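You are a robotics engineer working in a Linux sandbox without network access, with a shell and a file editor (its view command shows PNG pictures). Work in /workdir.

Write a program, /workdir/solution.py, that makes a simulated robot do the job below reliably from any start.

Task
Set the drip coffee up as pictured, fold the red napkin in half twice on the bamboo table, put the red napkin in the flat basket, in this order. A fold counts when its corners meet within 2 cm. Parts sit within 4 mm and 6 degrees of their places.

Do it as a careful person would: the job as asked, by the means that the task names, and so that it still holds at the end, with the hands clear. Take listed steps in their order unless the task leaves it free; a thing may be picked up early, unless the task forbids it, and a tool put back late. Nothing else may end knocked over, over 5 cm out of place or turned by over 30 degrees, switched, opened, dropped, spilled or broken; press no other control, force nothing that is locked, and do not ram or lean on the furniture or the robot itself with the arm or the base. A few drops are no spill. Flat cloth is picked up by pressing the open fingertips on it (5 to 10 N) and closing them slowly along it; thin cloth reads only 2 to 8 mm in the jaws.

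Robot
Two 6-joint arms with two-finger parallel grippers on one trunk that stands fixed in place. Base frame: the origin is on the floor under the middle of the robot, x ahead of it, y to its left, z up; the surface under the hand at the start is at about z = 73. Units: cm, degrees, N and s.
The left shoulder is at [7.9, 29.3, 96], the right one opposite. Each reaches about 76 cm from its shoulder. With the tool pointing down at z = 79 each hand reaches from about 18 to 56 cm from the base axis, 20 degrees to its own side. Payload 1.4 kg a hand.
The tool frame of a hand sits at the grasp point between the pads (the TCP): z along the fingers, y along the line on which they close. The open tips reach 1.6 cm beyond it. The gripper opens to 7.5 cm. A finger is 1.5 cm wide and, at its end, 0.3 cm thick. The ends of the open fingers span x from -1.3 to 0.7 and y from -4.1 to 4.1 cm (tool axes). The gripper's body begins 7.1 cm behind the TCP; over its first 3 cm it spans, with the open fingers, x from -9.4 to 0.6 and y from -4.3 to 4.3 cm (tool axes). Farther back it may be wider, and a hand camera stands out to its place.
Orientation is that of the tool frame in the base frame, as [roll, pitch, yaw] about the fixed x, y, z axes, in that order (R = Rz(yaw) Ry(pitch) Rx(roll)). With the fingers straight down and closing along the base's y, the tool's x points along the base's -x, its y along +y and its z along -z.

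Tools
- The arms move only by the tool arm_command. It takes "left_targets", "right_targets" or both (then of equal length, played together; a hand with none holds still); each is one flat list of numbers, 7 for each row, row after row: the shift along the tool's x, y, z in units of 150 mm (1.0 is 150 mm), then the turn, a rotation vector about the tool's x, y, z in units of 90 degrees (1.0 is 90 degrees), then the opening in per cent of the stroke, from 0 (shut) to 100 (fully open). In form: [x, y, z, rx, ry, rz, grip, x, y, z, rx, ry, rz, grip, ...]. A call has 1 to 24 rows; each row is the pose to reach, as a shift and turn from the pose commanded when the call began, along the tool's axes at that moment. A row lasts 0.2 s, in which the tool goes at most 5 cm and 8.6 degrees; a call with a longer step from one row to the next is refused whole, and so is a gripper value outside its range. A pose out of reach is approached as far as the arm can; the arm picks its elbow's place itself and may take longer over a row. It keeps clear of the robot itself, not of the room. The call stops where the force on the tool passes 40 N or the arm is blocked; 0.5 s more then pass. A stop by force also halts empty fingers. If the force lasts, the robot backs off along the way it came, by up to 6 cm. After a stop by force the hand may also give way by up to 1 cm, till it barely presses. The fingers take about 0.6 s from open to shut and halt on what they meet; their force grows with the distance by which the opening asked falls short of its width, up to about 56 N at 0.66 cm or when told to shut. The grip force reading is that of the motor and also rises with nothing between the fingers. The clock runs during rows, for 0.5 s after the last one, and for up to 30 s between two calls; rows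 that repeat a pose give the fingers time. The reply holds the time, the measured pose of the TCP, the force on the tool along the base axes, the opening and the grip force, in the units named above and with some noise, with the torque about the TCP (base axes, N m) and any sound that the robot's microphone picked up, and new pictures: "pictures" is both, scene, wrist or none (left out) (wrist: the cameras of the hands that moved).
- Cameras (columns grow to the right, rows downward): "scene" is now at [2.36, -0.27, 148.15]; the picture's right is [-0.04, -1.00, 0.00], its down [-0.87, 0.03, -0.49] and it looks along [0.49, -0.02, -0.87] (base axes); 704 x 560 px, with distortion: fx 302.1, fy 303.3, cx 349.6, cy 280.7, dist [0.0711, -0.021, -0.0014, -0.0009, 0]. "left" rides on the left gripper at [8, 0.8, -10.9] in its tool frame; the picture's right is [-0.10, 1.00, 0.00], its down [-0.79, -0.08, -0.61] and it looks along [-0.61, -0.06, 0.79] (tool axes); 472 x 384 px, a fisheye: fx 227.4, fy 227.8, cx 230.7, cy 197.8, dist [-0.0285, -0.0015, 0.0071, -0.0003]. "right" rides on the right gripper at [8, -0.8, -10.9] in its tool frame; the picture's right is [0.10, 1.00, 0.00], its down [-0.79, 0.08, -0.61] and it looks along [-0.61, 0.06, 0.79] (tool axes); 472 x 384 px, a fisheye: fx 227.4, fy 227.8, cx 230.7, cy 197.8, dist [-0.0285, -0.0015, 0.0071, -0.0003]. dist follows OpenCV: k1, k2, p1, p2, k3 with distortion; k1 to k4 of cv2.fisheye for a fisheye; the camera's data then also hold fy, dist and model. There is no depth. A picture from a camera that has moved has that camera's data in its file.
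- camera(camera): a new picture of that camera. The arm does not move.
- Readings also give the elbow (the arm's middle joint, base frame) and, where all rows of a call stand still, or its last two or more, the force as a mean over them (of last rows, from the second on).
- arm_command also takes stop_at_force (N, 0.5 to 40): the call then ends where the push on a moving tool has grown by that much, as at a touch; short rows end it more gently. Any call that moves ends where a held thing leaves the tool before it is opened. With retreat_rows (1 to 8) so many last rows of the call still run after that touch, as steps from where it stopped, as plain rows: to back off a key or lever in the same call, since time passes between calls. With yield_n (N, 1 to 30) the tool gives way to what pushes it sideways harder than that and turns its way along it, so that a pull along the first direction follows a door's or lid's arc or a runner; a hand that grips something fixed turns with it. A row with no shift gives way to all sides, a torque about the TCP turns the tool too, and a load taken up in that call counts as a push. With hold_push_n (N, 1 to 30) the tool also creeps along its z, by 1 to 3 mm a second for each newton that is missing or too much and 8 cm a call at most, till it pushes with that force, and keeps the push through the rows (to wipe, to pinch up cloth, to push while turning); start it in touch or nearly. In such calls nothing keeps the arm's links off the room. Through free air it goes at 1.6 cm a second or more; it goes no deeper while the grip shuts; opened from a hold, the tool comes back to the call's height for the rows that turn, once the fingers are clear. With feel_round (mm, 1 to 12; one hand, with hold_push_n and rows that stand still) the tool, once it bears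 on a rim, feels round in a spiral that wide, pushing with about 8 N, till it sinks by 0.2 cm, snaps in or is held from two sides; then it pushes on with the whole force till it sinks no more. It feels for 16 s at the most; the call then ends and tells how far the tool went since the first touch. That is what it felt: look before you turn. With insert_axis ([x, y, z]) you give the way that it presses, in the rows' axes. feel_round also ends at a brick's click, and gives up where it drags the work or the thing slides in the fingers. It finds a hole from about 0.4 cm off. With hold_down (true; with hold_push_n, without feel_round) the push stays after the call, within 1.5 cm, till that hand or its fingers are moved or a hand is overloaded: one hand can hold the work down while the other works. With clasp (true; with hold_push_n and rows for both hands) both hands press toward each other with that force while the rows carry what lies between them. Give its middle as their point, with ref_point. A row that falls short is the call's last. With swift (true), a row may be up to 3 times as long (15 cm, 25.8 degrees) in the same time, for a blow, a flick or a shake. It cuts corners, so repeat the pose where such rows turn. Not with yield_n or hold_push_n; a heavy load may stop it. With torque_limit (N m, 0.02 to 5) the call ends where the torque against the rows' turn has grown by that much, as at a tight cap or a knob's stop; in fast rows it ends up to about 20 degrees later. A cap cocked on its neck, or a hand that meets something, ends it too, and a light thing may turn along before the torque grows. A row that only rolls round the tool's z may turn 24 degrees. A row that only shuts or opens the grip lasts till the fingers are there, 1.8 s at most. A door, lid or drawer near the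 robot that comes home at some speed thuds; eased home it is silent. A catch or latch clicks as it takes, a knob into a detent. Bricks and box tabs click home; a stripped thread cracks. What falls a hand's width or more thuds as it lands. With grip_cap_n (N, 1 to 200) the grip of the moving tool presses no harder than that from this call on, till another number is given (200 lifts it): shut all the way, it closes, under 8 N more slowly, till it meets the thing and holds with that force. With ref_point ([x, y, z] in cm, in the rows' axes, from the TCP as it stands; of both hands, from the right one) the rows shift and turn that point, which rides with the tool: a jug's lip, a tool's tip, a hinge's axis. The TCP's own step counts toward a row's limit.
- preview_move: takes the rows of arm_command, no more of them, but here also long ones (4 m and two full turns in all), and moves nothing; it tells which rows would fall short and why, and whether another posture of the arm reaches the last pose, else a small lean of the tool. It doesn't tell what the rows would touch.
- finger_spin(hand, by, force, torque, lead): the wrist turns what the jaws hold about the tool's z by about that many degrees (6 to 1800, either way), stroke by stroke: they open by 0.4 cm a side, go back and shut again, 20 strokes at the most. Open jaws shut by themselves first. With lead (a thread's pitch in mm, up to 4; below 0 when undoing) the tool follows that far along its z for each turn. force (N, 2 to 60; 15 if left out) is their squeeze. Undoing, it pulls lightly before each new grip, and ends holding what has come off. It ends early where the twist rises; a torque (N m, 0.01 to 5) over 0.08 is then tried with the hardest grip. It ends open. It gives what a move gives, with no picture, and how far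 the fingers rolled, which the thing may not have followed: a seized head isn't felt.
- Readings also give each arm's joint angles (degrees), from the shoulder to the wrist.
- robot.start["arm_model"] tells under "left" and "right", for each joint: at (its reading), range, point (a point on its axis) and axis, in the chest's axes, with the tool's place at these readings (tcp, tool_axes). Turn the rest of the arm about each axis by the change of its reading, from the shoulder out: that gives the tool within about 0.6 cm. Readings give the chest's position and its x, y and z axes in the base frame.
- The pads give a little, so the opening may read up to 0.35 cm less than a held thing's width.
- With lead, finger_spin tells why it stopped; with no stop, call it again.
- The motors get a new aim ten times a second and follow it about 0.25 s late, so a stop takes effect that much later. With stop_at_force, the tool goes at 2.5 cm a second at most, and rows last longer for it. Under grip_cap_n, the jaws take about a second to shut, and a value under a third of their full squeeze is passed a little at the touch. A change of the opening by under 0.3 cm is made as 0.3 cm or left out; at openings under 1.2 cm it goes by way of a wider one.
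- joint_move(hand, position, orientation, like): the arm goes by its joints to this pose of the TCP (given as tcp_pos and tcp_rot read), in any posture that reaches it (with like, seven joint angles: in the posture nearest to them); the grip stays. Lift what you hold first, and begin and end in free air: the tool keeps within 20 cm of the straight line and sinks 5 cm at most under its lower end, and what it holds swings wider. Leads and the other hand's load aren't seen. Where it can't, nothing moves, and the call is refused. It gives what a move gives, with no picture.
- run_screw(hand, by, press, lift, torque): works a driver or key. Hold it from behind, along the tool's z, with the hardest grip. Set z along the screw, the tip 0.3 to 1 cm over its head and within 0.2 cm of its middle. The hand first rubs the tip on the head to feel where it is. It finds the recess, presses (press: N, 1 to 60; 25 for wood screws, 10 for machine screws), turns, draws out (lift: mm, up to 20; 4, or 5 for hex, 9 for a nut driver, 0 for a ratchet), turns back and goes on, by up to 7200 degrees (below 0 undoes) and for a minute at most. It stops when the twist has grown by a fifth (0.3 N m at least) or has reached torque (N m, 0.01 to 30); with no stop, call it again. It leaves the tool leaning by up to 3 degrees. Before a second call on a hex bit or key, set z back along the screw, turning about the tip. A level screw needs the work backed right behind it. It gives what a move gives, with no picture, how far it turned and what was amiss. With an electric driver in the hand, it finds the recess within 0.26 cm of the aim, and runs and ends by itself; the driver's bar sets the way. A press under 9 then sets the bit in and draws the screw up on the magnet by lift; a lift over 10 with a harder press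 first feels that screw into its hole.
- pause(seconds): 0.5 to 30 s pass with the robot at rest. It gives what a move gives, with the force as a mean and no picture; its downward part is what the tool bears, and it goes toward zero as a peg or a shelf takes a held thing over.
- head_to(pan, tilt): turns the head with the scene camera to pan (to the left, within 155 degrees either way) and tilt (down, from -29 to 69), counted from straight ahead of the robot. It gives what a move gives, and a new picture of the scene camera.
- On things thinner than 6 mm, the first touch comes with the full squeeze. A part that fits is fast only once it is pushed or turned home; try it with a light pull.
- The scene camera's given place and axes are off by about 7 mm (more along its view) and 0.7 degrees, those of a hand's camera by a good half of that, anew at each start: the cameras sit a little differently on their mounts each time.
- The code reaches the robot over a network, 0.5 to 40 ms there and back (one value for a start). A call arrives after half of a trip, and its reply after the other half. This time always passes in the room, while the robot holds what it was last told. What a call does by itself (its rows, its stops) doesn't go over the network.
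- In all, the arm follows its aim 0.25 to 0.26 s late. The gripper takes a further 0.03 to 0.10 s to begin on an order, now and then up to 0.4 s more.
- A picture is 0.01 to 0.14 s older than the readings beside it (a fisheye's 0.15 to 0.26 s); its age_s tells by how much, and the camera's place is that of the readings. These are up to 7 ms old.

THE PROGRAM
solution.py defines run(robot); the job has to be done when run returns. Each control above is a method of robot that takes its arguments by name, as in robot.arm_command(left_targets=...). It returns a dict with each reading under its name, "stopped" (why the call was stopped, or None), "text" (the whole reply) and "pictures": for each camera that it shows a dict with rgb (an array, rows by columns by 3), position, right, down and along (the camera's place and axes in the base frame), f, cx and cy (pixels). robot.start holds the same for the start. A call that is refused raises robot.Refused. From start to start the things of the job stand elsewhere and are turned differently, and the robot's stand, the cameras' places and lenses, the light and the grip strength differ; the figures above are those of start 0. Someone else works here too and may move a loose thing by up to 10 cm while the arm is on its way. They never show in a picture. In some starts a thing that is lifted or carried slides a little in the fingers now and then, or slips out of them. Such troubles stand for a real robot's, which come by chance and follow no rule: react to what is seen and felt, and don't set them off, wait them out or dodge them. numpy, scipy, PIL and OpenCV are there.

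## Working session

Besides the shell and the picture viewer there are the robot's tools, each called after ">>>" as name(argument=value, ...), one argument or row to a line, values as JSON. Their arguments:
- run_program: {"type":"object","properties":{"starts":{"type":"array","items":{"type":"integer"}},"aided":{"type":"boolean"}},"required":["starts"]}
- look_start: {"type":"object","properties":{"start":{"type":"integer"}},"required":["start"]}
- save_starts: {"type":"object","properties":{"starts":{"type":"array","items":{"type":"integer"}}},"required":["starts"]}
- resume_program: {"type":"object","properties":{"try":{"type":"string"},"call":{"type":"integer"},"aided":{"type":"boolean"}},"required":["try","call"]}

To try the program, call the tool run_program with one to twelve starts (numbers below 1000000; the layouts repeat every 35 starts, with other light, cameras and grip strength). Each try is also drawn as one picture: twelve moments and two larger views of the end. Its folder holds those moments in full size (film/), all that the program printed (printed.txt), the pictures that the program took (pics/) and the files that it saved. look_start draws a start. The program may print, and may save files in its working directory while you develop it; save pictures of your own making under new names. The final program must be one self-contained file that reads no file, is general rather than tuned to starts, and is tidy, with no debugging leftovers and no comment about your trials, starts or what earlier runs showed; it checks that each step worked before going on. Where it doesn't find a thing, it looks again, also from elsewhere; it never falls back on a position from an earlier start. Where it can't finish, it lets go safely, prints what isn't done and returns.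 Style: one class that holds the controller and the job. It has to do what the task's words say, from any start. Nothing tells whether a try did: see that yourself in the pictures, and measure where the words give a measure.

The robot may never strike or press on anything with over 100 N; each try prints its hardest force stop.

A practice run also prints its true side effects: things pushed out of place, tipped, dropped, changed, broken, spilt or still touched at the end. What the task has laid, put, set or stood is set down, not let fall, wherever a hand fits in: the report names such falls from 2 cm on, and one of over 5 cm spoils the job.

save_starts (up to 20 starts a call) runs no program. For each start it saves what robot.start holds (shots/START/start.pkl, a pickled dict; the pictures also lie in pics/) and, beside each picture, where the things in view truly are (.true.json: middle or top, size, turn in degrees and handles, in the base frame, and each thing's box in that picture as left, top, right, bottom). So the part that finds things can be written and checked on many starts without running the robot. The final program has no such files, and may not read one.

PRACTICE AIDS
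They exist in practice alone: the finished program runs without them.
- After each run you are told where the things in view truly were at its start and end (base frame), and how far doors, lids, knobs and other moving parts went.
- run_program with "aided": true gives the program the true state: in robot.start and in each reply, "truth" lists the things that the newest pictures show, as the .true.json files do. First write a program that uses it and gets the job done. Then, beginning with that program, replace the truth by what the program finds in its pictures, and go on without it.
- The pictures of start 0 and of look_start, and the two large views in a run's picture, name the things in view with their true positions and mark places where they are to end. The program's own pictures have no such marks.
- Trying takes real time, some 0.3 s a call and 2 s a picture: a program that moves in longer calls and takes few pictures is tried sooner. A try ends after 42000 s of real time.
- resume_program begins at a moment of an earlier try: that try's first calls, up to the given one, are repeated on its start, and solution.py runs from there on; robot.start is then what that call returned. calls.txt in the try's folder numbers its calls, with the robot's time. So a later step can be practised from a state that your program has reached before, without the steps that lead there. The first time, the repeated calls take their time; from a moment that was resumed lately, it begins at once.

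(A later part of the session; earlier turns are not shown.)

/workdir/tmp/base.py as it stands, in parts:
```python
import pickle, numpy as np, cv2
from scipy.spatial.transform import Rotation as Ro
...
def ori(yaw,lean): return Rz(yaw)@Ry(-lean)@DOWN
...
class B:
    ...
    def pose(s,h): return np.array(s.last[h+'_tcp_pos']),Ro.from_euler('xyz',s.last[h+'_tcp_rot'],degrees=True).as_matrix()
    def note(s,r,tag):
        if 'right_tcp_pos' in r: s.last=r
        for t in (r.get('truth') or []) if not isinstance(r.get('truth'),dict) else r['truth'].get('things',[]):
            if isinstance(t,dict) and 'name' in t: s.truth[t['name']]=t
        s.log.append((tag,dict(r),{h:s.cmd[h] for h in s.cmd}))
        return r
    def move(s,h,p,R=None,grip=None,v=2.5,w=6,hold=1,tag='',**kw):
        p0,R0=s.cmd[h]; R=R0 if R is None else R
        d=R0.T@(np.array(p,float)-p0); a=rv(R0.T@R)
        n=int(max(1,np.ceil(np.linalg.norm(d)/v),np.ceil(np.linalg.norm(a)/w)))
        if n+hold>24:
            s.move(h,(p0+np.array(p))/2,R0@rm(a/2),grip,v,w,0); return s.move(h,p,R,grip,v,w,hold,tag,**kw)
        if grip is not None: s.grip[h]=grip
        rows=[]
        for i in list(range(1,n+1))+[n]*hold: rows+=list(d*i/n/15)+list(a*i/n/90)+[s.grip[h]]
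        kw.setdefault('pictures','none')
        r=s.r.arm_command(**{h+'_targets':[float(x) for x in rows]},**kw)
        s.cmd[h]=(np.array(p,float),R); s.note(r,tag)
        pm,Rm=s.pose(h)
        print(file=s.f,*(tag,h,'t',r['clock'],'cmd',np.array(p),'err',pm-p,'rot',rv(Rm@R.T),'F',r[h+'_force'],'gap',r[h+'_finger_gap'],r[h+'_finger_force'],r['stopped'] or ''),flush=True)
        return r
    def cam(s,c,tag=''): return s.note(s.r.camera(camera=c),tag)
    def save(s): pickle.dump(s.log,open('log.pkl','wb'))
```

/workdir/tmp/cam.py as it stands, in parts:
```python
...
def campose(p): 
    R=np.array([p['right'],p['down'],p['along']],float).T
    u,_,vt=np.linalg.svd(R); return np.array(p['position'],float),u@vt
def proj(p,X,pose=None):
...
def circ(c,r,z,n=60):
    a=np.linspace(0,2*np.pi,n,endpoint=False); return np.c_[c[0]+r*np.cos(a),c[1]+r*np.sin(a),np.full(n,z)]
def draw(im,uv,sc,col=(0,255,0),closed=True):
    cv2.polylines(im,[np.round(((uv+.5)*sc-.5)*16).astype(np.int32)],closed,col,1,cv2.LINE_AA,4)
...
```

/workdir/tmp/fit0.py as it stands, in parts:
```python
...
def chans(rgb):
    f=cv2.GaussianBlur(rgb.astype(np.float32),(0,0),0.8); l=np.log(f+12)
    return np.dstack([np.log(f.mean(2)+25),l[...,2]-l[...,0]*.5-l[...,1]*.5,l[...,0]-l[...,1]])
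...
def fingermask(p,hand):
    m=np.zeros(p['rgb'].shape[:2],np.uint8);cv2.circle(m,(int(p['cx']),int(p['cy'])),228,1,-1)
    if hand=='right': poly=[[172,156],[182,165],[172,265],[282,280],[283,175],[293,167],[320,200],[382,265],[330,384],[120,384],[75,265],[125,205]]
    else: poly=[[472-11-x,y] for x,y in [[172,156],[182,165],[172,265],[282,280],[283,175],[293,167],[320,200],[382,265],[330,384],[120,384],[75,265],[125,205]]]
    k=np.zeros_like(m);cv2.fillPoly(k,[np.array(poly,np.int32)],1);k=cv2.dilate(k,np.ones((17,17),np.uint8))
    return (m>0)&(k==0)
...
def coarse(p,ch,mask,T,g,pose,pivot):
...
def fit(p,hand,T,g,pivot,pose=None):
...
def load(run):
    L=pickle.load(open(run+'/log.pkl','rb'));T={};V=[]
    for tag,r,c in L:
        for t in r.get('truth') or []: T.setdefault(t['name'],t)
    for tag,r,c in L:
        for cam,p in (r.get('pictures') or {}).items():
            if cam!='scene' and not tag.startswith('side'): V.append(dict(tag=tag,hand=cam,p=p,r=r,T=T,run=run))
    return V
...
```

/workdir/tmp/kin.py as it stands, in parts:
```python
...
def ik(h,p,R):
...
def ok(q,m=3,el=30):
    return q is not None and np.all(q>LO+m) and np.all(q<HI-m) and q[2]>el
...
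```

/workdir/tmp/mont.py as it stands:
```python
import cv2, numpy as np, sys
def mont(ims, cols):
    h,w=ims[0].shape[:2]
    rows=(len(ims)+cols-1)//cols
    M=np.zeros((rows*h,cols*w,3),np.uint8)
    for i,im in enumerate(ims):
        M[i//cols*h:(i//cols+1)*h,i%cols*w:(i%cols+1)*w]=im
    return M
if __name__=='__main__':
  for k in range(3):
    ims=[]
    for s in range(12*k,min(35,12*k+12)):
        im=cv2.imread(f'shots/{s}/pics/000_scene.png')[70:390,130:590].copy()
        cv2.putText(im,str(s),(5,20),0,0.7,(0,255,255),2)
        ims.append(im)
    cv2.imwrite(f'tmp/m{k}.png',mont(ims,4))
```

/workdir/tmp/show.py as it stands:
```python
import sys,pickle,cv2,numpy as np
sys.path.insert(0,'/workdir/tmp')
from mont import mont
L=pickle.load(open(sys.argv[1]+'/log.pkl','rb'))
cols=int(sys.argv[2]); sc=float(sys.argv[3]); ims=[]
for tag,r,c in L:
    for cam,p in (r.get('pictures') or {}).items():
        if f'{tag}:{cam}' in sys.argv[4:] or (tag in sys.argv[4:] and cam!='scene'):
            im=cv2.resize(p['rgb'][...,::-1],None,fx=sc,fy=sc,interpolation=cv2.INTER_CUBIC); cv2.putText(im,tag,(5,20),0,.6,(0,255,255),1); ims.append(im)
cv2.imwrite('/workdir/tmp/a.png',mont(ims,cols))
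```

View /workdir/tmp/a.png

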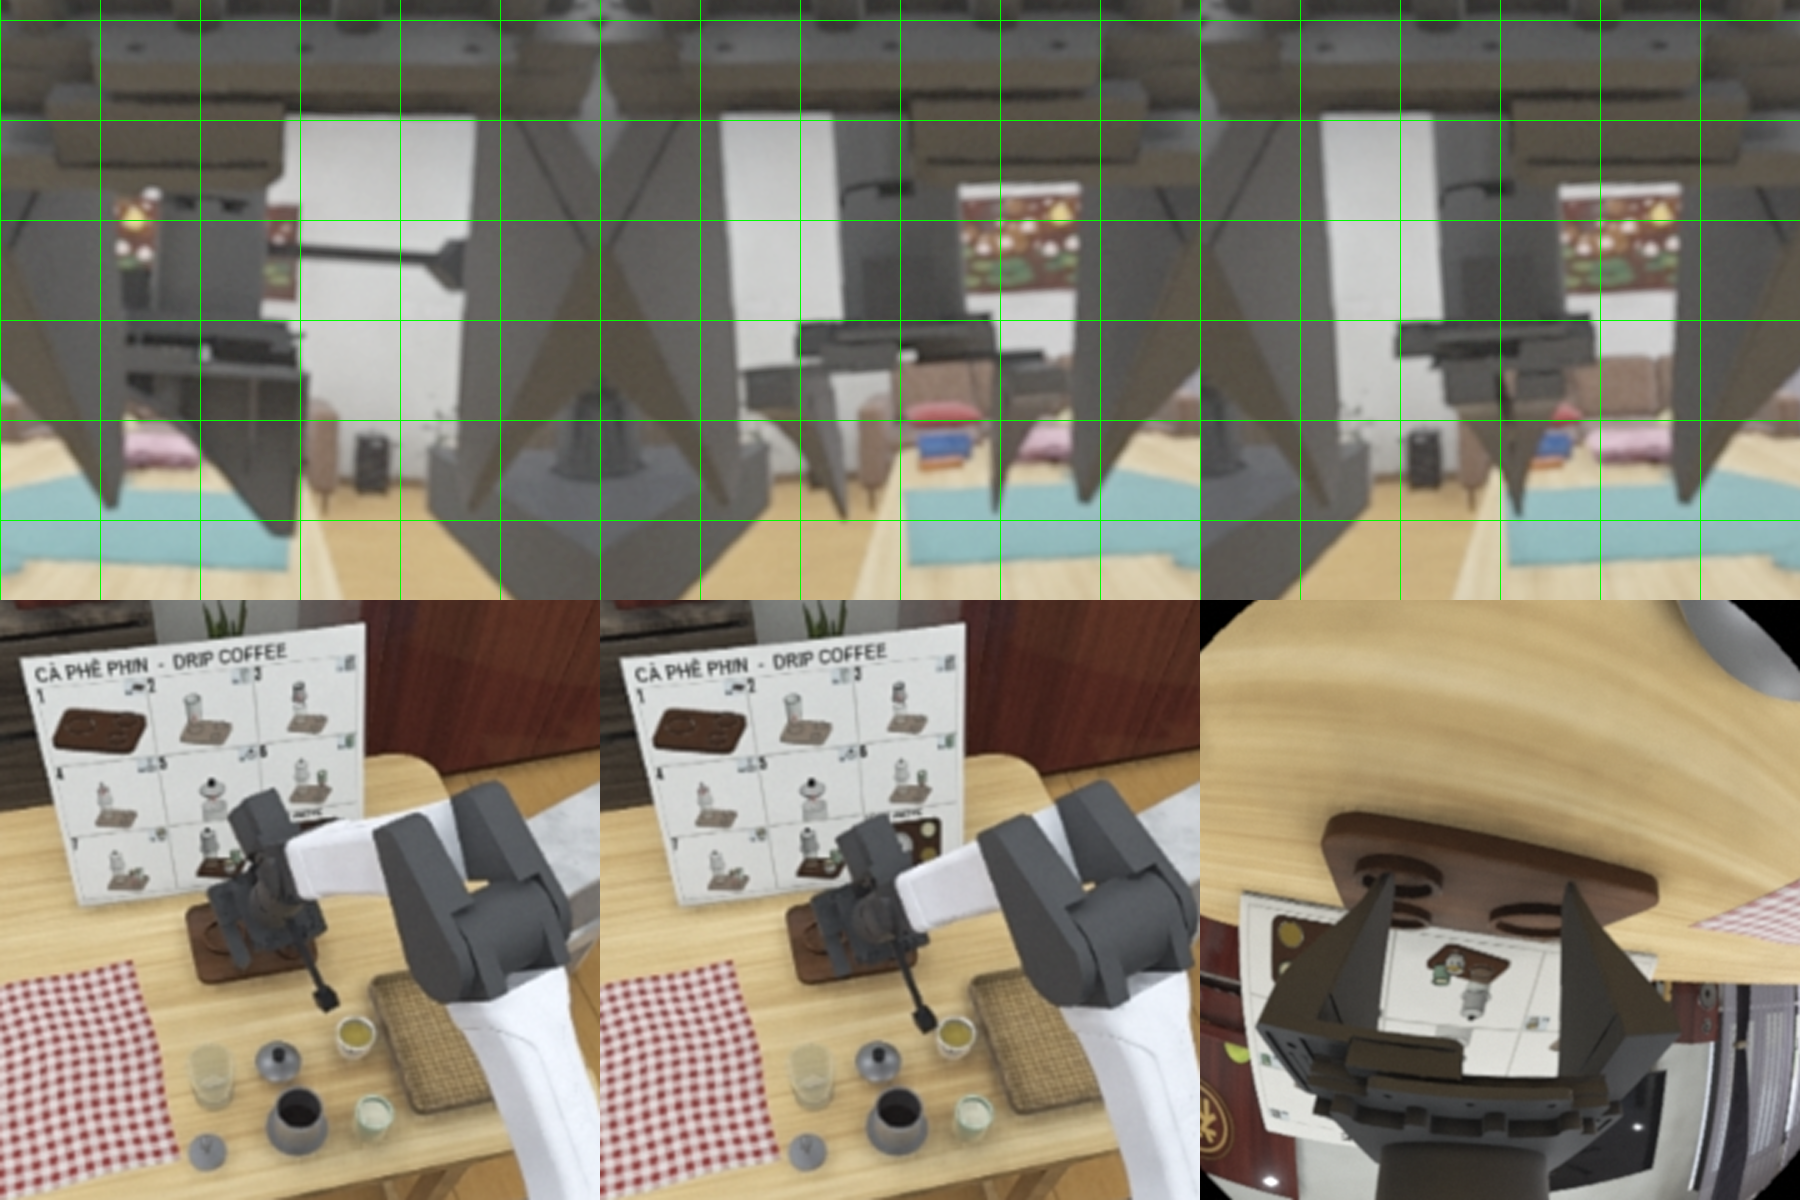

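```bash
cd /workdir
(cat tmp/base.py; sed -n '/^T0=/,/^def ori/p' tmp/kin.py; cat <<'E'
def run(robot):
    b=B(robot)
    b.move('left',[25,42,98],ori(30,0),tag='parkL',v=4,w=8)
    b.move('right',[25,-42,98],ori(-30,0),tag='parkR',v=4,w=8)
    r=b.cam('scene','scene')
    T=b.truth
    S=np.array(T['coffee server']['centre'])
    b.move('right',[32,-14,94],ori(15,30),tag='a',v=4,w=8,grip=0)
    b.move('right',[S[0]-1,S[1]+4,88],ori(15,30),tag='a',v=4,w=8)
    b.move('right',[S[0]-1,S[1]+4,78],tag='a',hold=3,pictures='wrist')
    r=b.move('right',[S[0]-1,S[1]+4,74],tag='touch',stop_at_force=3,v=.4,pictures='wrist')
    b.cmd['right']=(b.pose('right')[0],b.cmd['right'][1])
    r=b.move('right',b.cmd['right'][0]+[-12,-1,0],tag='drag',v=.7,pictures='wrist')
    b.move('right',b.cmd['right'][0]+[0,0,15],tag='up')
    b.move('right',[25,-42,98],ori(-30,0),tag='parkR',v=4,w=8)
    C=np.array(T['red napkin']['own_corners'])
    c=C[0]+[3,-4,0]
    b.move('left',[c[0],c[1],85],ori(0,0),tag='L',v=4,w=8,grip=60)
    b.move('left',[c[0],c[1],77],tag='L2',hold=3,pictures='wrist')
    b.move('left',[c[0],c[1],73],tag='Ltouch',stop_at_force=4,v=.4)
    b.cmd['left']=(b.pose('left')[0],b.cmd['left'][1])
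    b.move('left',b.cmd['left'][0],tag='Lpush',hold=5,hold_push_n=7,pictures='wrist')
    rows=[]
    for g in np.linspace(55,0,12): rows+=[0,0,0,0,0,0,float(g)]
    r=robot.arm_command(left_targets=rows,hold_push_n=7,pictures='wrist');b.note(r,'Lshut');b.grip['left']=0
    print(r['text'],file=b.f)
    b.cmd['left']=(b.pose('left')[0],b.cmd['left'][1])
    b.move('left',b.cmd['left'][0]+[0,0,6],tag='Lup',pictures='both')
    b.move('left',b.cmd['left'][0]+[8,0,6],tag='Lup2',pictures='both')
    b.save()
E
) > solution.py
```

```text
(no output)
```

>>> run_program(
  starts=[19],
  aided=true,
)

```text
start 19: the program ran to its end; ended at 41 s after 17 calls; force stops 0; side effects: guest napkin is still touched; picture: runs/006_start19/film.png
truly, at the start (base frame, cm): coffee server middle [62.2, -14.0, 73.9], turned -91.0 degrees; small tumbler middle [39.5, -4.5, 76.9], turned -81.0 degrees; phin cup middle [32.7, -13.3, 76.0], turned -90.0 degrees; phin press middle [32.1, -2.3, 75.0], turned -88.0 degrees; phin lid middle [41.9, -13.2, 74.5], turned -58.0 degrees; milk pot middle [31.1, -21.8, 75.3], turned 26.0 degrees; small tea cup middle [41.9, -22.9, 75.1], turned -97.0 degrees; red napkin middle [46.3, 16.5, 73.0], its own corners [[29.4, 30.9, 73.1], [31.9, 0.7, 73.1], [62.2, 2.7, 73.1], [59.7, 32.8, 73.1]], 100% lying open; bamboo table top [60.0, 31.5, 73.0], turned -90.0 degrees; guest basket top [41.0, -37.3, 73.4], turned -90.0 degrees; flat basket middle [41.0, -37.3, 74.2], turned -90.0 degrees
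truly, at the end (base frame, cm): coffee server middle [62.2, -14.0, 73.9], turned -91.0 degrees; small tumbler middle [39.5, -4.5, 76.9], turned -81.0 degrees; phin cup middle [32.7, -13.3, 76.0], turned -90.0 degrees; phin press middle [32.1, -2.3, 75.0], turned -88.0 degrees; phin lid middle [41.9, -13.2, 74.5], turned -58.0 degrees; milk pot middle [31.1, -21.8, 75.3], turned 26.0 degrees; small tea cup middle [41.9, -22.9, 75.1], turned -97.0 degrees; red napkin middle [47.0, 18.9, 75.3], its own corners [[37.7, 28.6, 82.0], [31.3, 11.5, 73.1], [59.6, 3.6, 73.1], [57.8, 33.8, 73.1]], 74% lying open; bamboo table top [60.0, 31.5, 73.0], turned -90.0 degrees; guest basket top [41.0, -37.3, 73.4], turned -90.0 degrees; flat basket middle [41.0, -37.3, 74.2], turned -90.0 degrees; teal t-shirt middle [51.6, 60.5, 73.2], its own corners (two of the hem, then the upper outer ends) [[29.7, 42.3, 73.2], [27.3, 75.5, 73.2], [61.3, 86.5, 73.3], [64.8, 36.2, 73.3]], the middle of its top edge [71.8, 62.0, 73.2], 100% lying open
```

```bash
cd /workdir; grep -v -E '^(right_|chest|head|left_elbow|park|L )' runs/006_start19/out.txt | cut -c1-200;  python3 tmp/show.py runs/006_start19 3 1.2 touch drag Lpush Lshut Lup Lup2
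```

```text
a right t 6.8 cmd [ 32 -14  94] err [-0.21  0.07  0.27] rot [ 0.39 -0.11 -0.3 ] F [0.2, -0.3, 0.4] gap 0.0 38.0 
a right t 9.1 cmd [ 61.2 -10.   88. ] err [0.08 0.23 0.87] rot [ 0.44 -1.33 -0.15] F [-4.6, -2.5, -0.3] gap 0.0 38.2 
a right t 11.0 cmd [ 61.2 -10.   78. ] err [-0.09  0.17  0.47] rot [ 0.1  -0.39 -0.2 ] F [0.0, 0.4, 0.1] gap 0.0 38.2 
touch right t 11.9 cmd [ 61.2 -10.   74. ] err [-0.16  0.2   4.19] rot [ 0.03 -0.1  -0.1 ] F [0.4, 0.4, -0.5] gap 0.0 38.1 stopped in row 2 (right hand): the force on the tool changed by as much as wa
drag right t 16.2 cmd [ 49.04 -10.8   78.19] err [ 0.1  -0.33 -0.19] rot [-0.16  0.58  0.1 ] F [-0.2, -0.2, -0.5] gap 0.0 38.8 
up right t 18.1 cmd [ 49.04 -10.8   93.19] err [ 0.   -0.39 -0.26] rot [-0.13  0.48  0.1 ] F [1.7, 0.4, 0.0] gap 0.0 38.4 
L2 left t 24.6 cmd [32.4 26.9 77. ] err [0.08 0.11 0.27] rot [-0.2  0.  -0.1] F [-0.5, 0.0, 0.8] gap 4.51 0.2 
Ltouch left t 26.8 cmd [32.4 26.9 73. ] err [0.02 0.11 1.73] rot [-0.2  0.1  0. ] F [0.5, -0.3, 1.1] gap 4.51 0.0 stopped in row 8 (left hand): the force on the tool changed by as much as was asked; t
Lpush left t 28.5 cmd [32.42 27.01 74.73] err [ 0.05  0.02 -0.09] rot [-0.2  0.1  0. ] F [-0.6, -1.0, 7.1] gap 4.51 0.1 
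clock: 38.4
left_tcp_pos: [32.47, 26.89, 74.64]
left_tcp_rot: [-179.7, 0.0, -180.0]
left_force: [0.2, -0.8, 8.6]
left_mean force: [-0.31, 0.08, 8.23]
left_moment: [0.01, 0.04, 0.0]
left_finger_gap: 0.22
left_finger_force: 18.5
left_joint angles: [5.6, 31.1, 0.0, 125.0, 24.0, 89.7, 5.6]
left joints allow a turn about the tool's z of: [130.0, -120.0]
Lup left t 39.7 cmd [32.47 26.89 80.64] err [-0.2  -0.03 -1.  ] rot [-0.3  0.1  0. ] F [0.2, 0.1, 0.1] gap 0.22 18.3 
Lup2 left t 41.2 cmd [40.47 26.89 86.64] err [-0.07  0.09 -0.79] rot [-0.3 -0.1  0.1] F [-1.8, 0.5, -0.4] gap 0.22 18.3 
```

View /workdir/tmp/a.png

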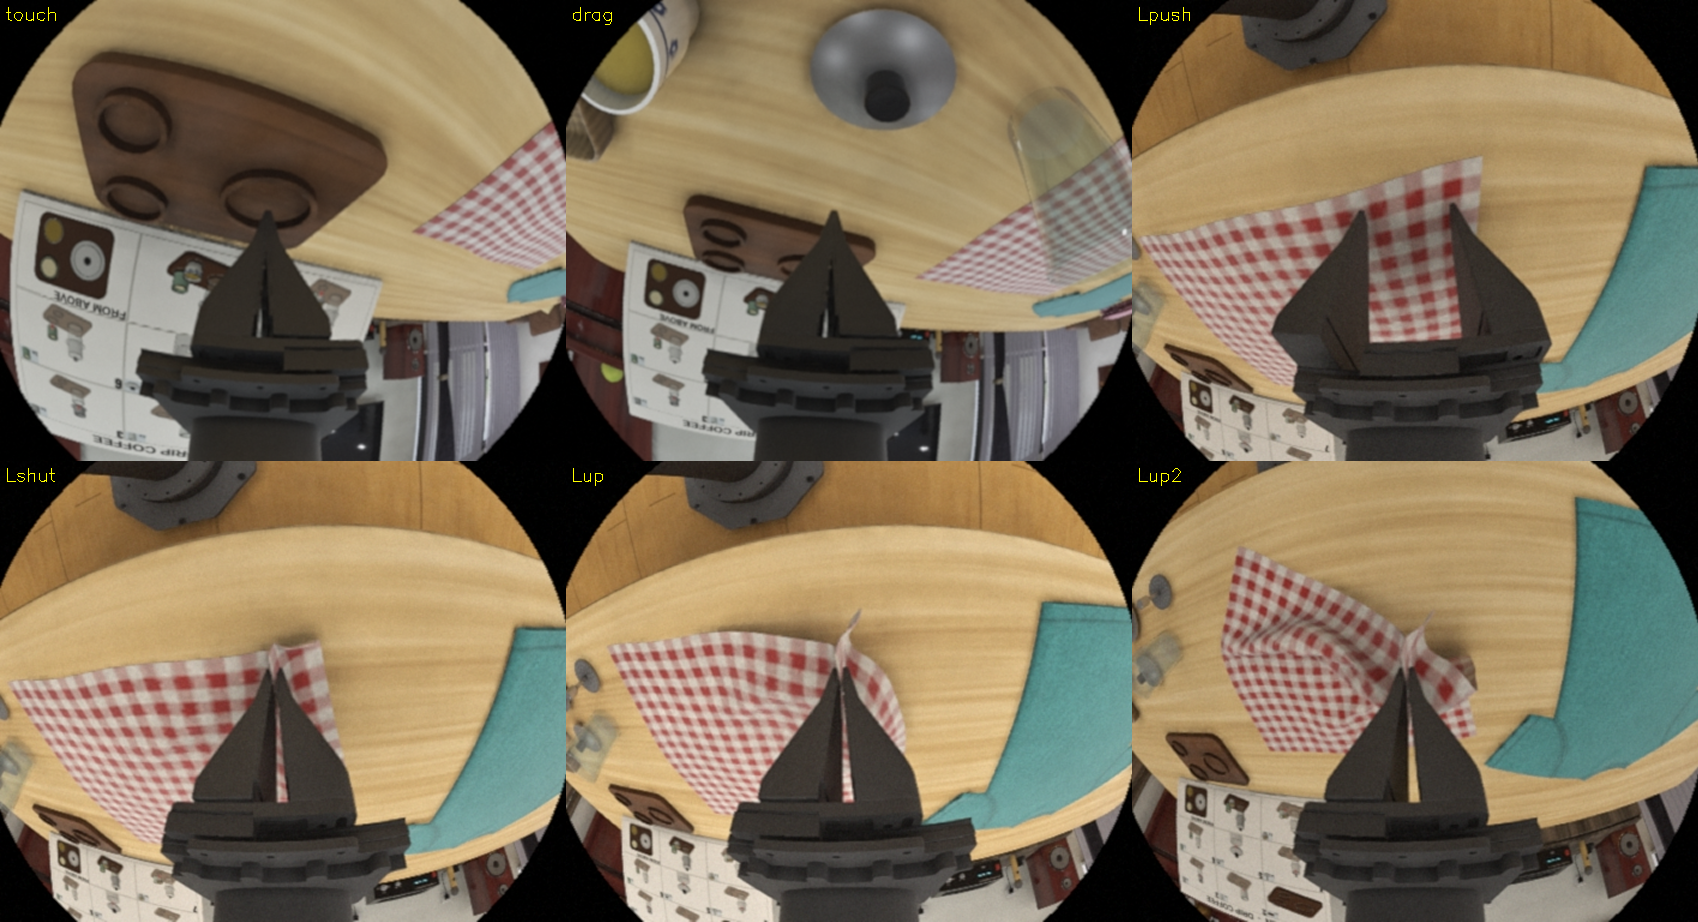

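```bash
cd /workdir; cut -c1-100 runs/006_start19/calls.txt | tail -8; ls -l --time-style=full-iso runs/006_start19 runs/006_start19/pics | awk '{print $7,$9}' | head -24 | tr '\n' ' '
sed -i "s/s.log.append((tag,dict(r),{h:s.cmd\[h\] for h in s.cmd}))/s.log.append((tag,dict(r,wall=time.time()),{h:s.cmd[h] for h in s.cmd}))/; s/^import pickle,/import time, pickle,/; s/print(file=s.f,\*(tag,h,'t'/print(file=s.f,*(int(time.time())%10000,tag,h,'t'/" tmp/base.py
(cat tmp/base.py; sed -n '/^T0=/,/^def ori/p' tmp/kin.py; cat <<'E'
def run(robot):
    b=B(robot)
    b.move('left',[25,42,98],ori(30,0),tag='parkL',v=4,w=8)
    T=b.truth
    S=np.array(T['coffee server']['centre'])
    b.move('right',[32,-14,94],ori(15,30),tag='a',v=4,w=8,grip=0)
    b.move('right',[S[0]-1,S[1]+4,88],ori(15,30),tag='a',v=4,w=8)
    b.move('right',[S[0]-1,S[1]+4,78],tag='a',hold=3)
    b.move('right',[S[0]-1,S[1]+4,75.2],tag='a',hold=3,pictures='wrist')
    r=b.move('right',b.cmd['right'][0]+[-12,-1,0],tag='drag',v=.7,pictures='wrist')
    b.move('right',b.cmd['right'][0]+[0,0,15],tag='up')
    b.save()
E
) > solution.py
```

```text
10 20.8 s arm_command
11 22.7 s arm_command
12 24.6 s arm_command
13 26.8 s arm_command
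14 28.5 s arm_command
15 38.4 s arm_command
16 39.7 s arm_command
17 41.2 s arm_command
    00:00:00.000000000 calls.txt 22:31:32.204887280 film 00:00:00.000000000 film.png 22:31:02.204886015 log.pkl 22:31:02.192886014 out.txt 22:31:02.167536626 pics 22:27:02.354510848 printed.txt 22:27:01.653249827 solution.py       00:00:00.000000000 000_left.json 00:00:00.000000000 000_left.png 00:00:00.000000000 000_right.json 00:00:00.000000000 000_right.png 00:00:00.000000000 000_scene.json 00:00:00.000000000 000_scene.png 00:00:00.000000000 003_scene.json 00:00:00.000000000 003_scene.png 00:00:00.000000000 006_right.json 00:00:00.000000000 006_right.png 00:00:00.000000000 008_right.json 
```

>>> run_program(
  starts=[19],
  aided=true,
)

```text
start 19: the program ran to its end; ended at 16 s after 7 calls; force stops 0; side effects: none; picture: runs/007_start19/film.png
truly, at the start (base frame, cm): coffee server middle [62.2, -14.0, 73.9], turned -91.0 degrees; small tumbler middle [39.5, -4.5, 76.9], turned -81.0 degrees; phin cup middle [32.7, -13.3, 76.0], turned -90.0 degrees; phin press middle [32.1, -2.3, 75.0], turned -88.0 degrees; phin lid middle [41.9, -13.2, 74.5], turned -58.0 degrees; milk pot middle [31.1, -21.8, 75.3], turned 26.0 degrees; small tea cup middle [41.9, -22.9, 75.1], turned -97.0 degrees; red napkin middle [46.3, 16.5, 73.0], its own corners [[29.4, 30.9, 73.1], [31.9, 0.7, 73.1], [62.2, 2.7, 73.1], [59.7, 32.8, 73.1]], 100% lying open; bamboo table top [60.0, 31.5, 73.0], turned -90.0 degrees; guest basket top [41.0, -37.3, 73.4], turned -90.0 degrees; flat basket middle [41.0, -37.3, 74.2], turned -90.0 degrees
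truly, at the end (base frame, cm): coffee server middle [54.5, -13.6, 73.9], turned -59.0 degrees; small tumbler middle [39.5, -4.5, 76.9], turned -81.0 degrees; phin cup middle [32.7, -13.3, 76.0], turned -90.0 degrees; phin press middle [32.1, -2.3, 75.0], turned -88.0 degrees; phin lid middle [41.9, -13.2, 74.5], turned -58.0 degrees; milk pot middle [31.1, -21.8, 75.3], turned 26.0 degrees; small tea cup middle [41.9, -22.9, 75.1], turned -97.0 degrees; red napkin middle [46.3, 16.5, 73.0], its own corners [[29.4, 30.9, 73.1], [31.9, 0.7, 73.1], [62.2, 2.7, 73.1], [59.7, 32.8, 73.1]], 100% lying open; bamboo table top [60.0, 31.5, 73.0], turned -90.0 degrees; guest basket top [41.0, -37.3, 73.4], turned -90.0 degrees; flat basket middle [41.0, -37.3, 74.2], turned -90.0 degrees; coffee leaflet middle [81.4, -12.5, 86.3], turned -93.0 degrees; teal t-shirt middle [51.6, 60.5, 73.2], its own corners (two of the hem, then the upper outer ends) [[29.7, 42.3, 73.2], [27.3, 75.5, 73.2], [61.3, 86.5, 73.3], [64.8, 36.2, 73.3]], the middle of its top edge [71.8, 62.0, 73.2], 100% lying open
```

```bash
cd /workdir; cat runs/007_start19/out.txt | cut -c1-200
```

```text
776 parkL left t 2.5 cmd [25 42 98] err [-0.17  0.12  0.08] rot [ 0.27 -0.07  0.  ] F [-0.6, -0.5, -0.4] gap 7.5 0.0 
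781 a right t 4.2 cmd [ 32 -14  94] err [ 0.12 -0.12 -0.13] rot [ 0.01  0.31 -0.25] F [-0.6, 0.3, -0.5] gap 0.0 37.7 
788 a right t 6.7 cmd [ 61.2 -10.   88. ] err [0.3 0.3 1.3] rot [ 0.57 -1.81 -0.15] F [-4.4, -1.5, 0.4] gap 0.0 38.1 
794 a right t 8.6 cmd [ 61.2 -10.   78. ] err [0.06 0.16 0.47] rot [-0.01 -0.31 -0.25] F [0.7, 0.6, 0.3] gap 0.0 38.1 
801 a right t 10.1 cmd [ 61.2 -10.   75.2] err [0.38 0.29 1.46] rot [ 0.28 -1.06 -0.2 ] F [-0.3, 0.4, 2.3] gap 0.0 38.0 
820 drag right t 14.4 cmd [ 49.2 -11.   75.2] err [1.9  0.53 1.5 ] rot [ 1.5  -4.05 -0.23] F [1.9, -0.2, 1.6] gap 0.0 38.3 
826 up right t 16.3 cmd [ 49.2 -11.   90.2] err [-0.05 -0.27 -0.26] rot [-0.35  0.32 -0.15] F [-1.6, -0.9, -0.1] gap 0.0 38.0 
```

```bash
cd /workdir; ls; ls runs tmp
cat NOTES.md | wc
```

```text
NOTES.md
pics
runs
shots
solution.py
start0
tmp
runs:
003_start0
004_start0
004_start18
005_start19
006_start19
007_start19

tmp:
V.pkl
a.png
base.py
cam.py
err0.py
err1.py
fit0.py
kin.py
kin0.py
m0.png
m1.png
m2.png
mont.py
o.txt
show.py
     14     350    2069
```

```bash
cd /workdir; cat > tmp/geo1.py <<'E'
import pickle,cv2,numpy as np,sys
sys.path.insert(0,'/workdir/tmp')
from fit0 import *
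V,g=pickle.load(open('tmp/V.pkl','rb'))
V=[v for v in V if v['n']>120 and v['frac']>.75]
ims=[]
for z in (74.2,74.55,74.9):
    acc=0;wt=0
    a,b=np.meshgrid(np.arange(-10,10,1/30),np.arange(-8,8,1/30))
    for v in V:
        s=v['T']['coffee server'];y=np.radians(s['yaw'])
        X=np.dstack([s['centre'][0]+a*np.cos(y)-b*np.sin(y),s['centre'][1]+a*np.sin(y)+b*np.cos(y),0*a+z])
        d=np.array(s['centre'])-v['pose'][0];D=np.linalg.norm(d)
        if -d[2]/D<.55: continue
        uv=proj(v['p'],X,v['pose']).astype(np.float32);m=cv2.remap(fingermask(v['p'],v['hand']).astype(np.float32),uv[...,0],uv[...,1],cv2.INTER_LINEAR)/D**4
        acc=acc+cv2.remap(v['p']['rgb'][...,::-1].astype(np.float32),uv[...,0],uv[...,1],cv2.INTER_CUBIC)*m[...,None];wt=wt+m
    im=np.clip(acc/wt[...,None]*2.2,0,255).astype(np.uint8)[::-1].copy()
    for k in range(0,600,30): cv2.line(im,(k,0),(k,8),(0,255,0));cv2.line(im,(0,k),(8,k),(0,255,0))
    ims.append(im)
# tumbler in a few views, blue channel ratio
for v in sorted(V,key=lambda v:np.linalg.norm(v['pose'][0]-v['T']['small tumbler']['centre']))[1:12:2]:
    c=np.array(v['T']['small tumbler']['centre']);u=proj(v['p'],c,v['pose']);f=cv2.getRectSubPix(v['p']['rgb'],(100,160),tuple(u))
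    ch=chans(f);e=np.clip(128+500*((ch[...,1]-np.median(ch[...,1]))-2*(ch[...,2]-np.median(ch[...,2]))*.5),0,255).astype(np.uint8)
    im=cv2.resize(np.hstack([f[...,::-1],np.dstack([e]*3)]),None,fx=3,fy=3,interpolation=cv2.INTER_CUBIC)
    for r,z in((2.8,80.8),(2.35,73)):
        draw(im,proj(v['p'],circ(c,r,z),v['pose'])-u+[149.5,79.5],3,(0,0,255))
    ims.append(im)
cv2.imwrite('tmp/a.png',mont(ims,3))
E
python3 tmp/geo1.py
```

```text
(no output)
```

View /workdir/tmp/a.png

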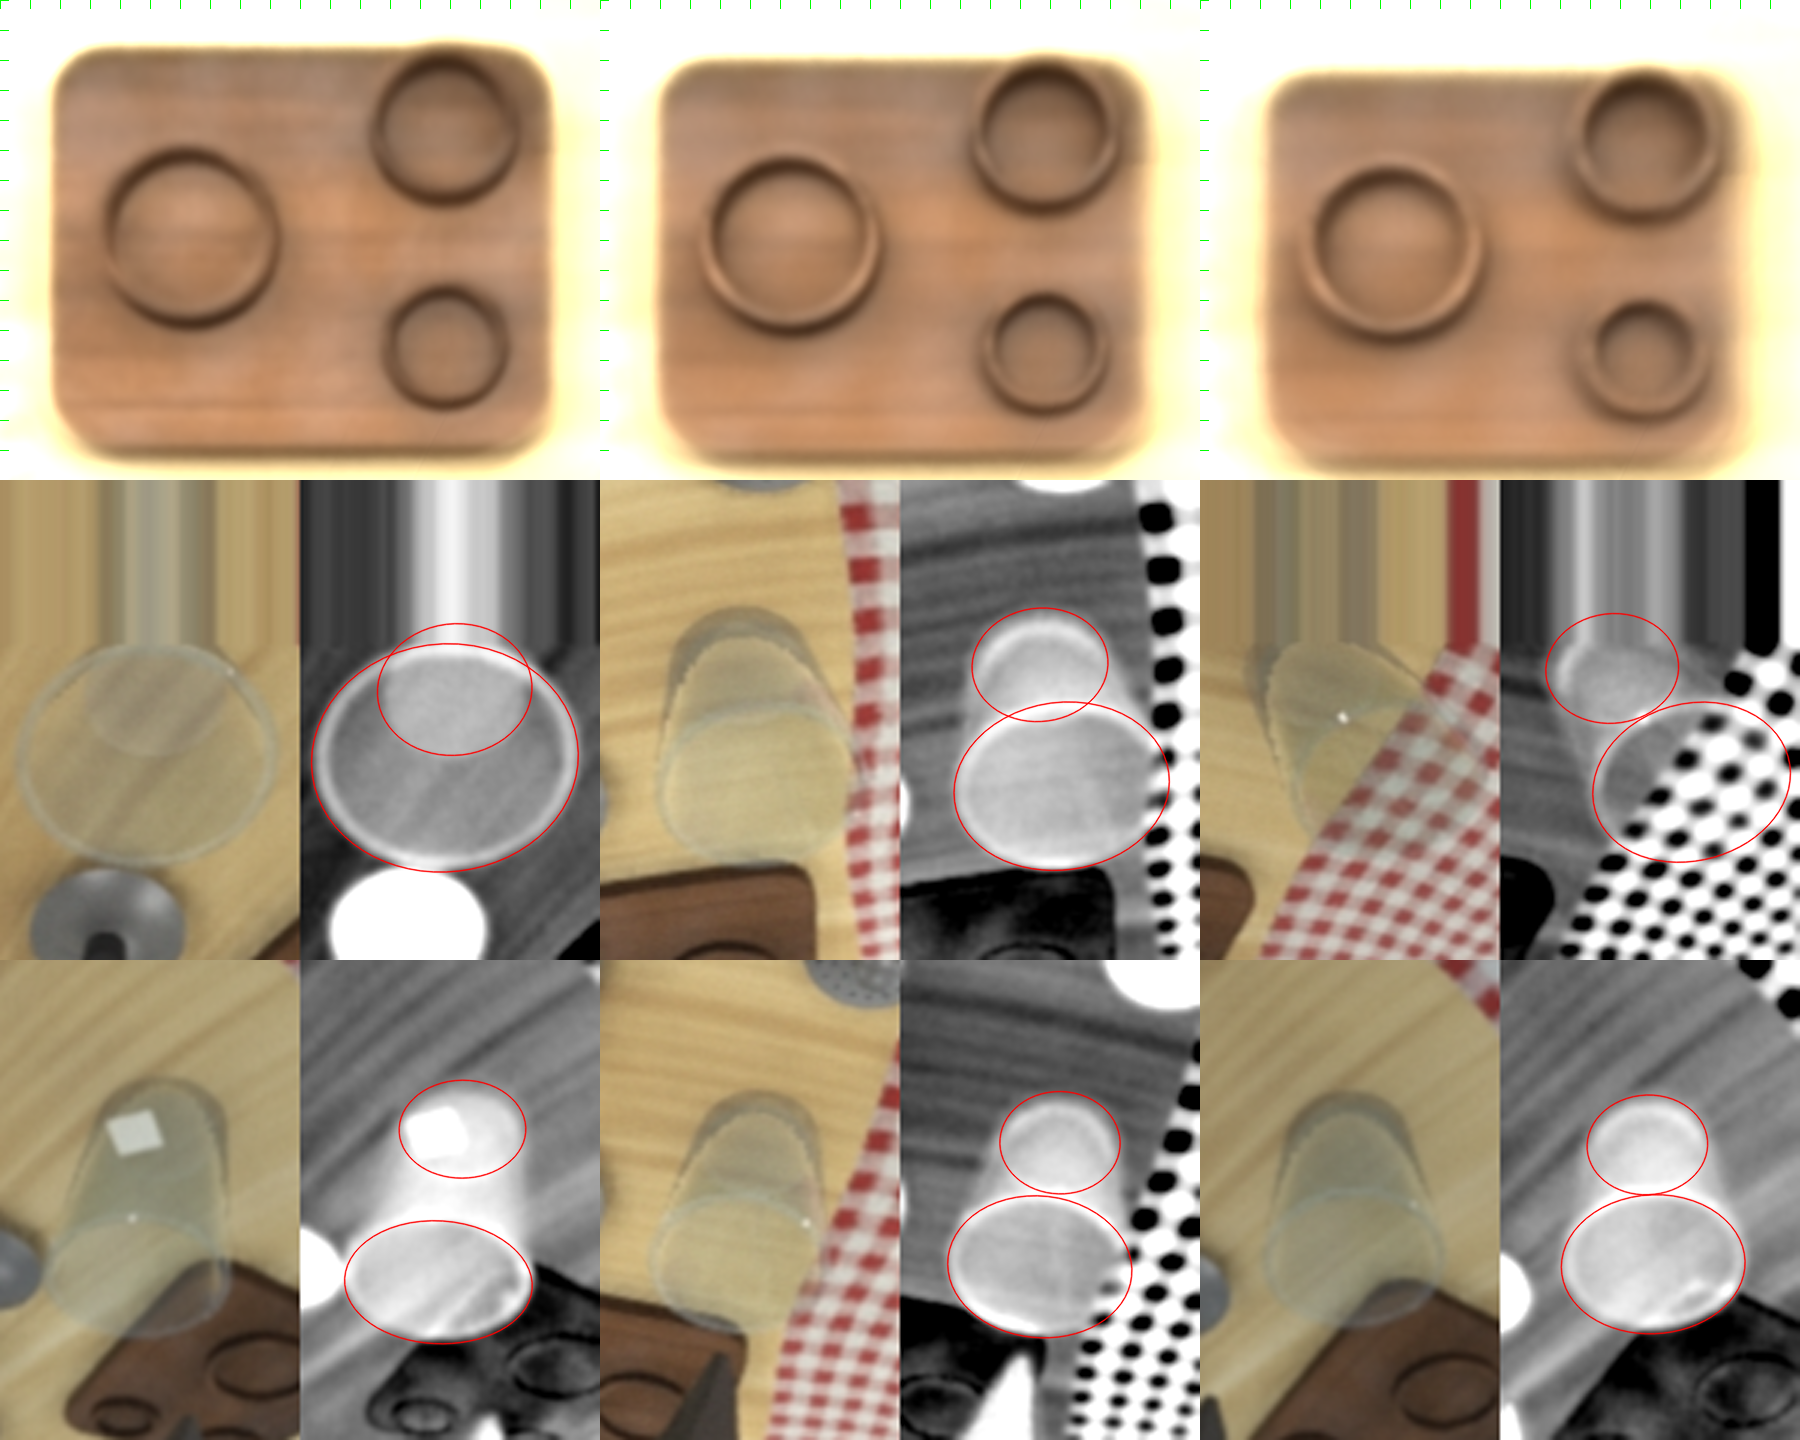

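```bash
cd /workdir
cat > tmp/col.py <<'E'
import pickle,cv2,numpy as np,sys,json
sys.path.insert(0,'/workdir/tmp')
from fit0 import *
def truth(s): return {t['name']:t for c in ['left','right','scene'] for t in json.load(open(f'/workdir/shots/{s}/pics/000_{c}.true.json'))['things']}
if __name__=='__main__':
  rows=[];
  for s in range(0,35,2):
    S=pickle.load(open(f'shots/{s}/start.pkl','rb'));T=truth(s);p=S['pictures']['scene']
    pose=coarse(p,chans(p['rgb']),np.ones((560,704),bool),T,G,campose(p),campose(p)[0]) if 0 else campose(p)
    pose,M,e=fit(p,'scene',T,G,campose(p)[0]);ims=[]
    for n in ['small tumbler','phin cup','phin press','phin lid','milk pot','small tea cup']:
        u=proj(p,T[n]['centre'],pose);ims.append(cv2.resize(cv2.getRectSubPix(p['rgb'],(40,40),tuple(u))[...,::-1],None,fx=2.5,fy=2.5,interpolation=cv2.INTER_CUBIC))
    rows.append(np.vstack(ims))
  cv2.imwrite('tmp/a.png',np.hstack(rows))
E
python3 tmp/col.py
```

```text
(no output)
```

View /workdir/tmp/a.png

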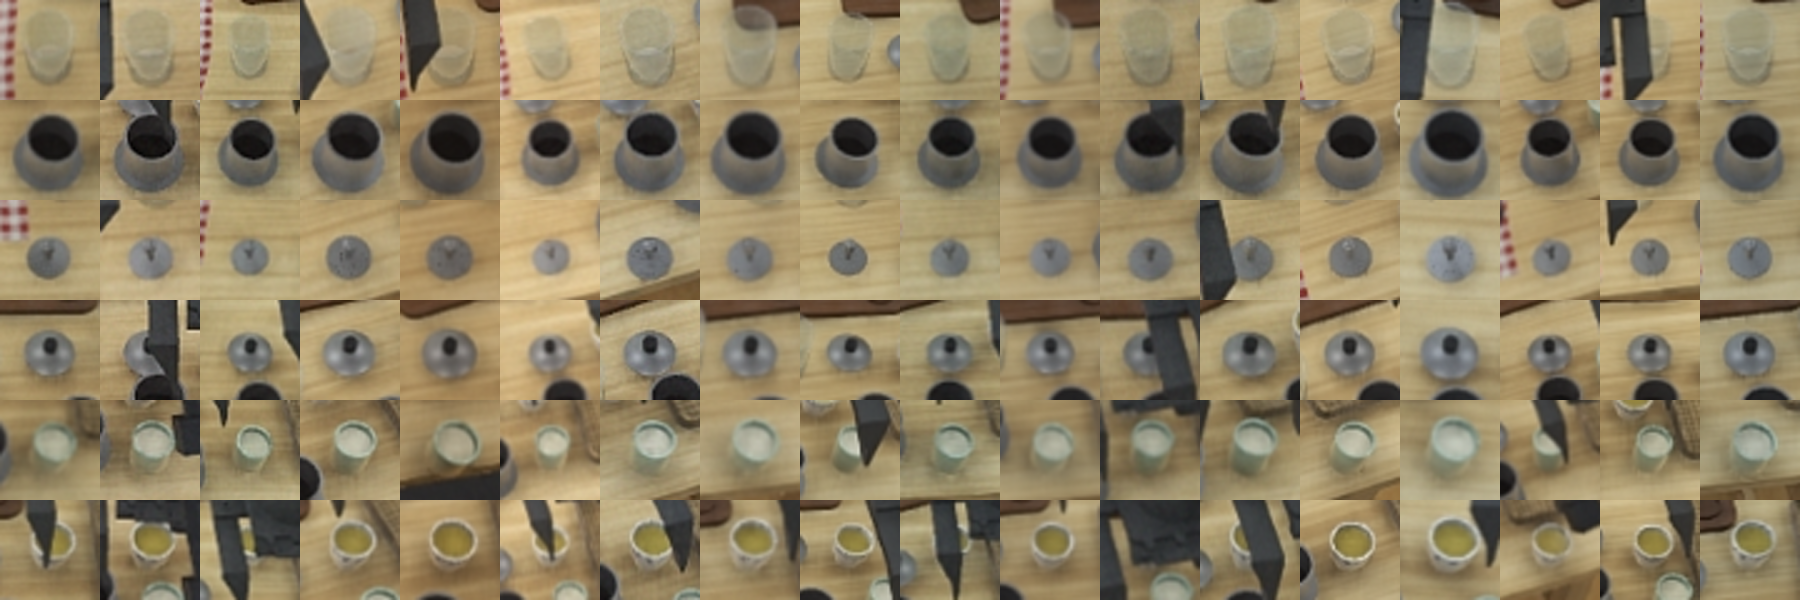

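```bash
cd /workdir; (cat tmp/base.py; sed -n '/^T0=/,/^def ori/p' tmp/kin.py; cat <<'E'
def run(robot):
    b=B(robot)
    b.move('left',[22,40,100],ori(20,0),tag='parkL',v=4.5,w=8,hold=0)
    b.move('right',[22,-40,100],ori(-20,0),tag='parkR',v=4.5,w=8,hold=0)
    b.note(robot.head_to(pan=-8,tilt=58),'scene')
    T=b.truth
    S=np.array(T['coffee server']['centre']); C=np.array(T['phin lid']['centre']); G=np.array(T['small tumbler']['centre'])
    b.move('right',[C[0]-3,C[1],92],ori(10,15),tag='r1',pictures='wrist',hold=2,v=4.5,w=8)
    b.move('right',[G[0]-3,G[1],85],ori(10,40),tag='r2',pictures='wrist',hold=2,v=4.5,w=8)
    p=np.array([S[0]-3,S[1],82])
    while not ok(ik('right',p,ori(15,42))): p[0]-=1
    b.move('right',p,ori(15,42),tag='r3',pictures='wrist',hold=2,v=4.5,w=8)
    b.move('right',[C[0]-4,C[1]-3,90],ori(80,0),tag='r4',pictures='wrist',hold=2,v=4.5,w=8)
    b.save()
E
) > solution.py
```

```text
(no output)
```

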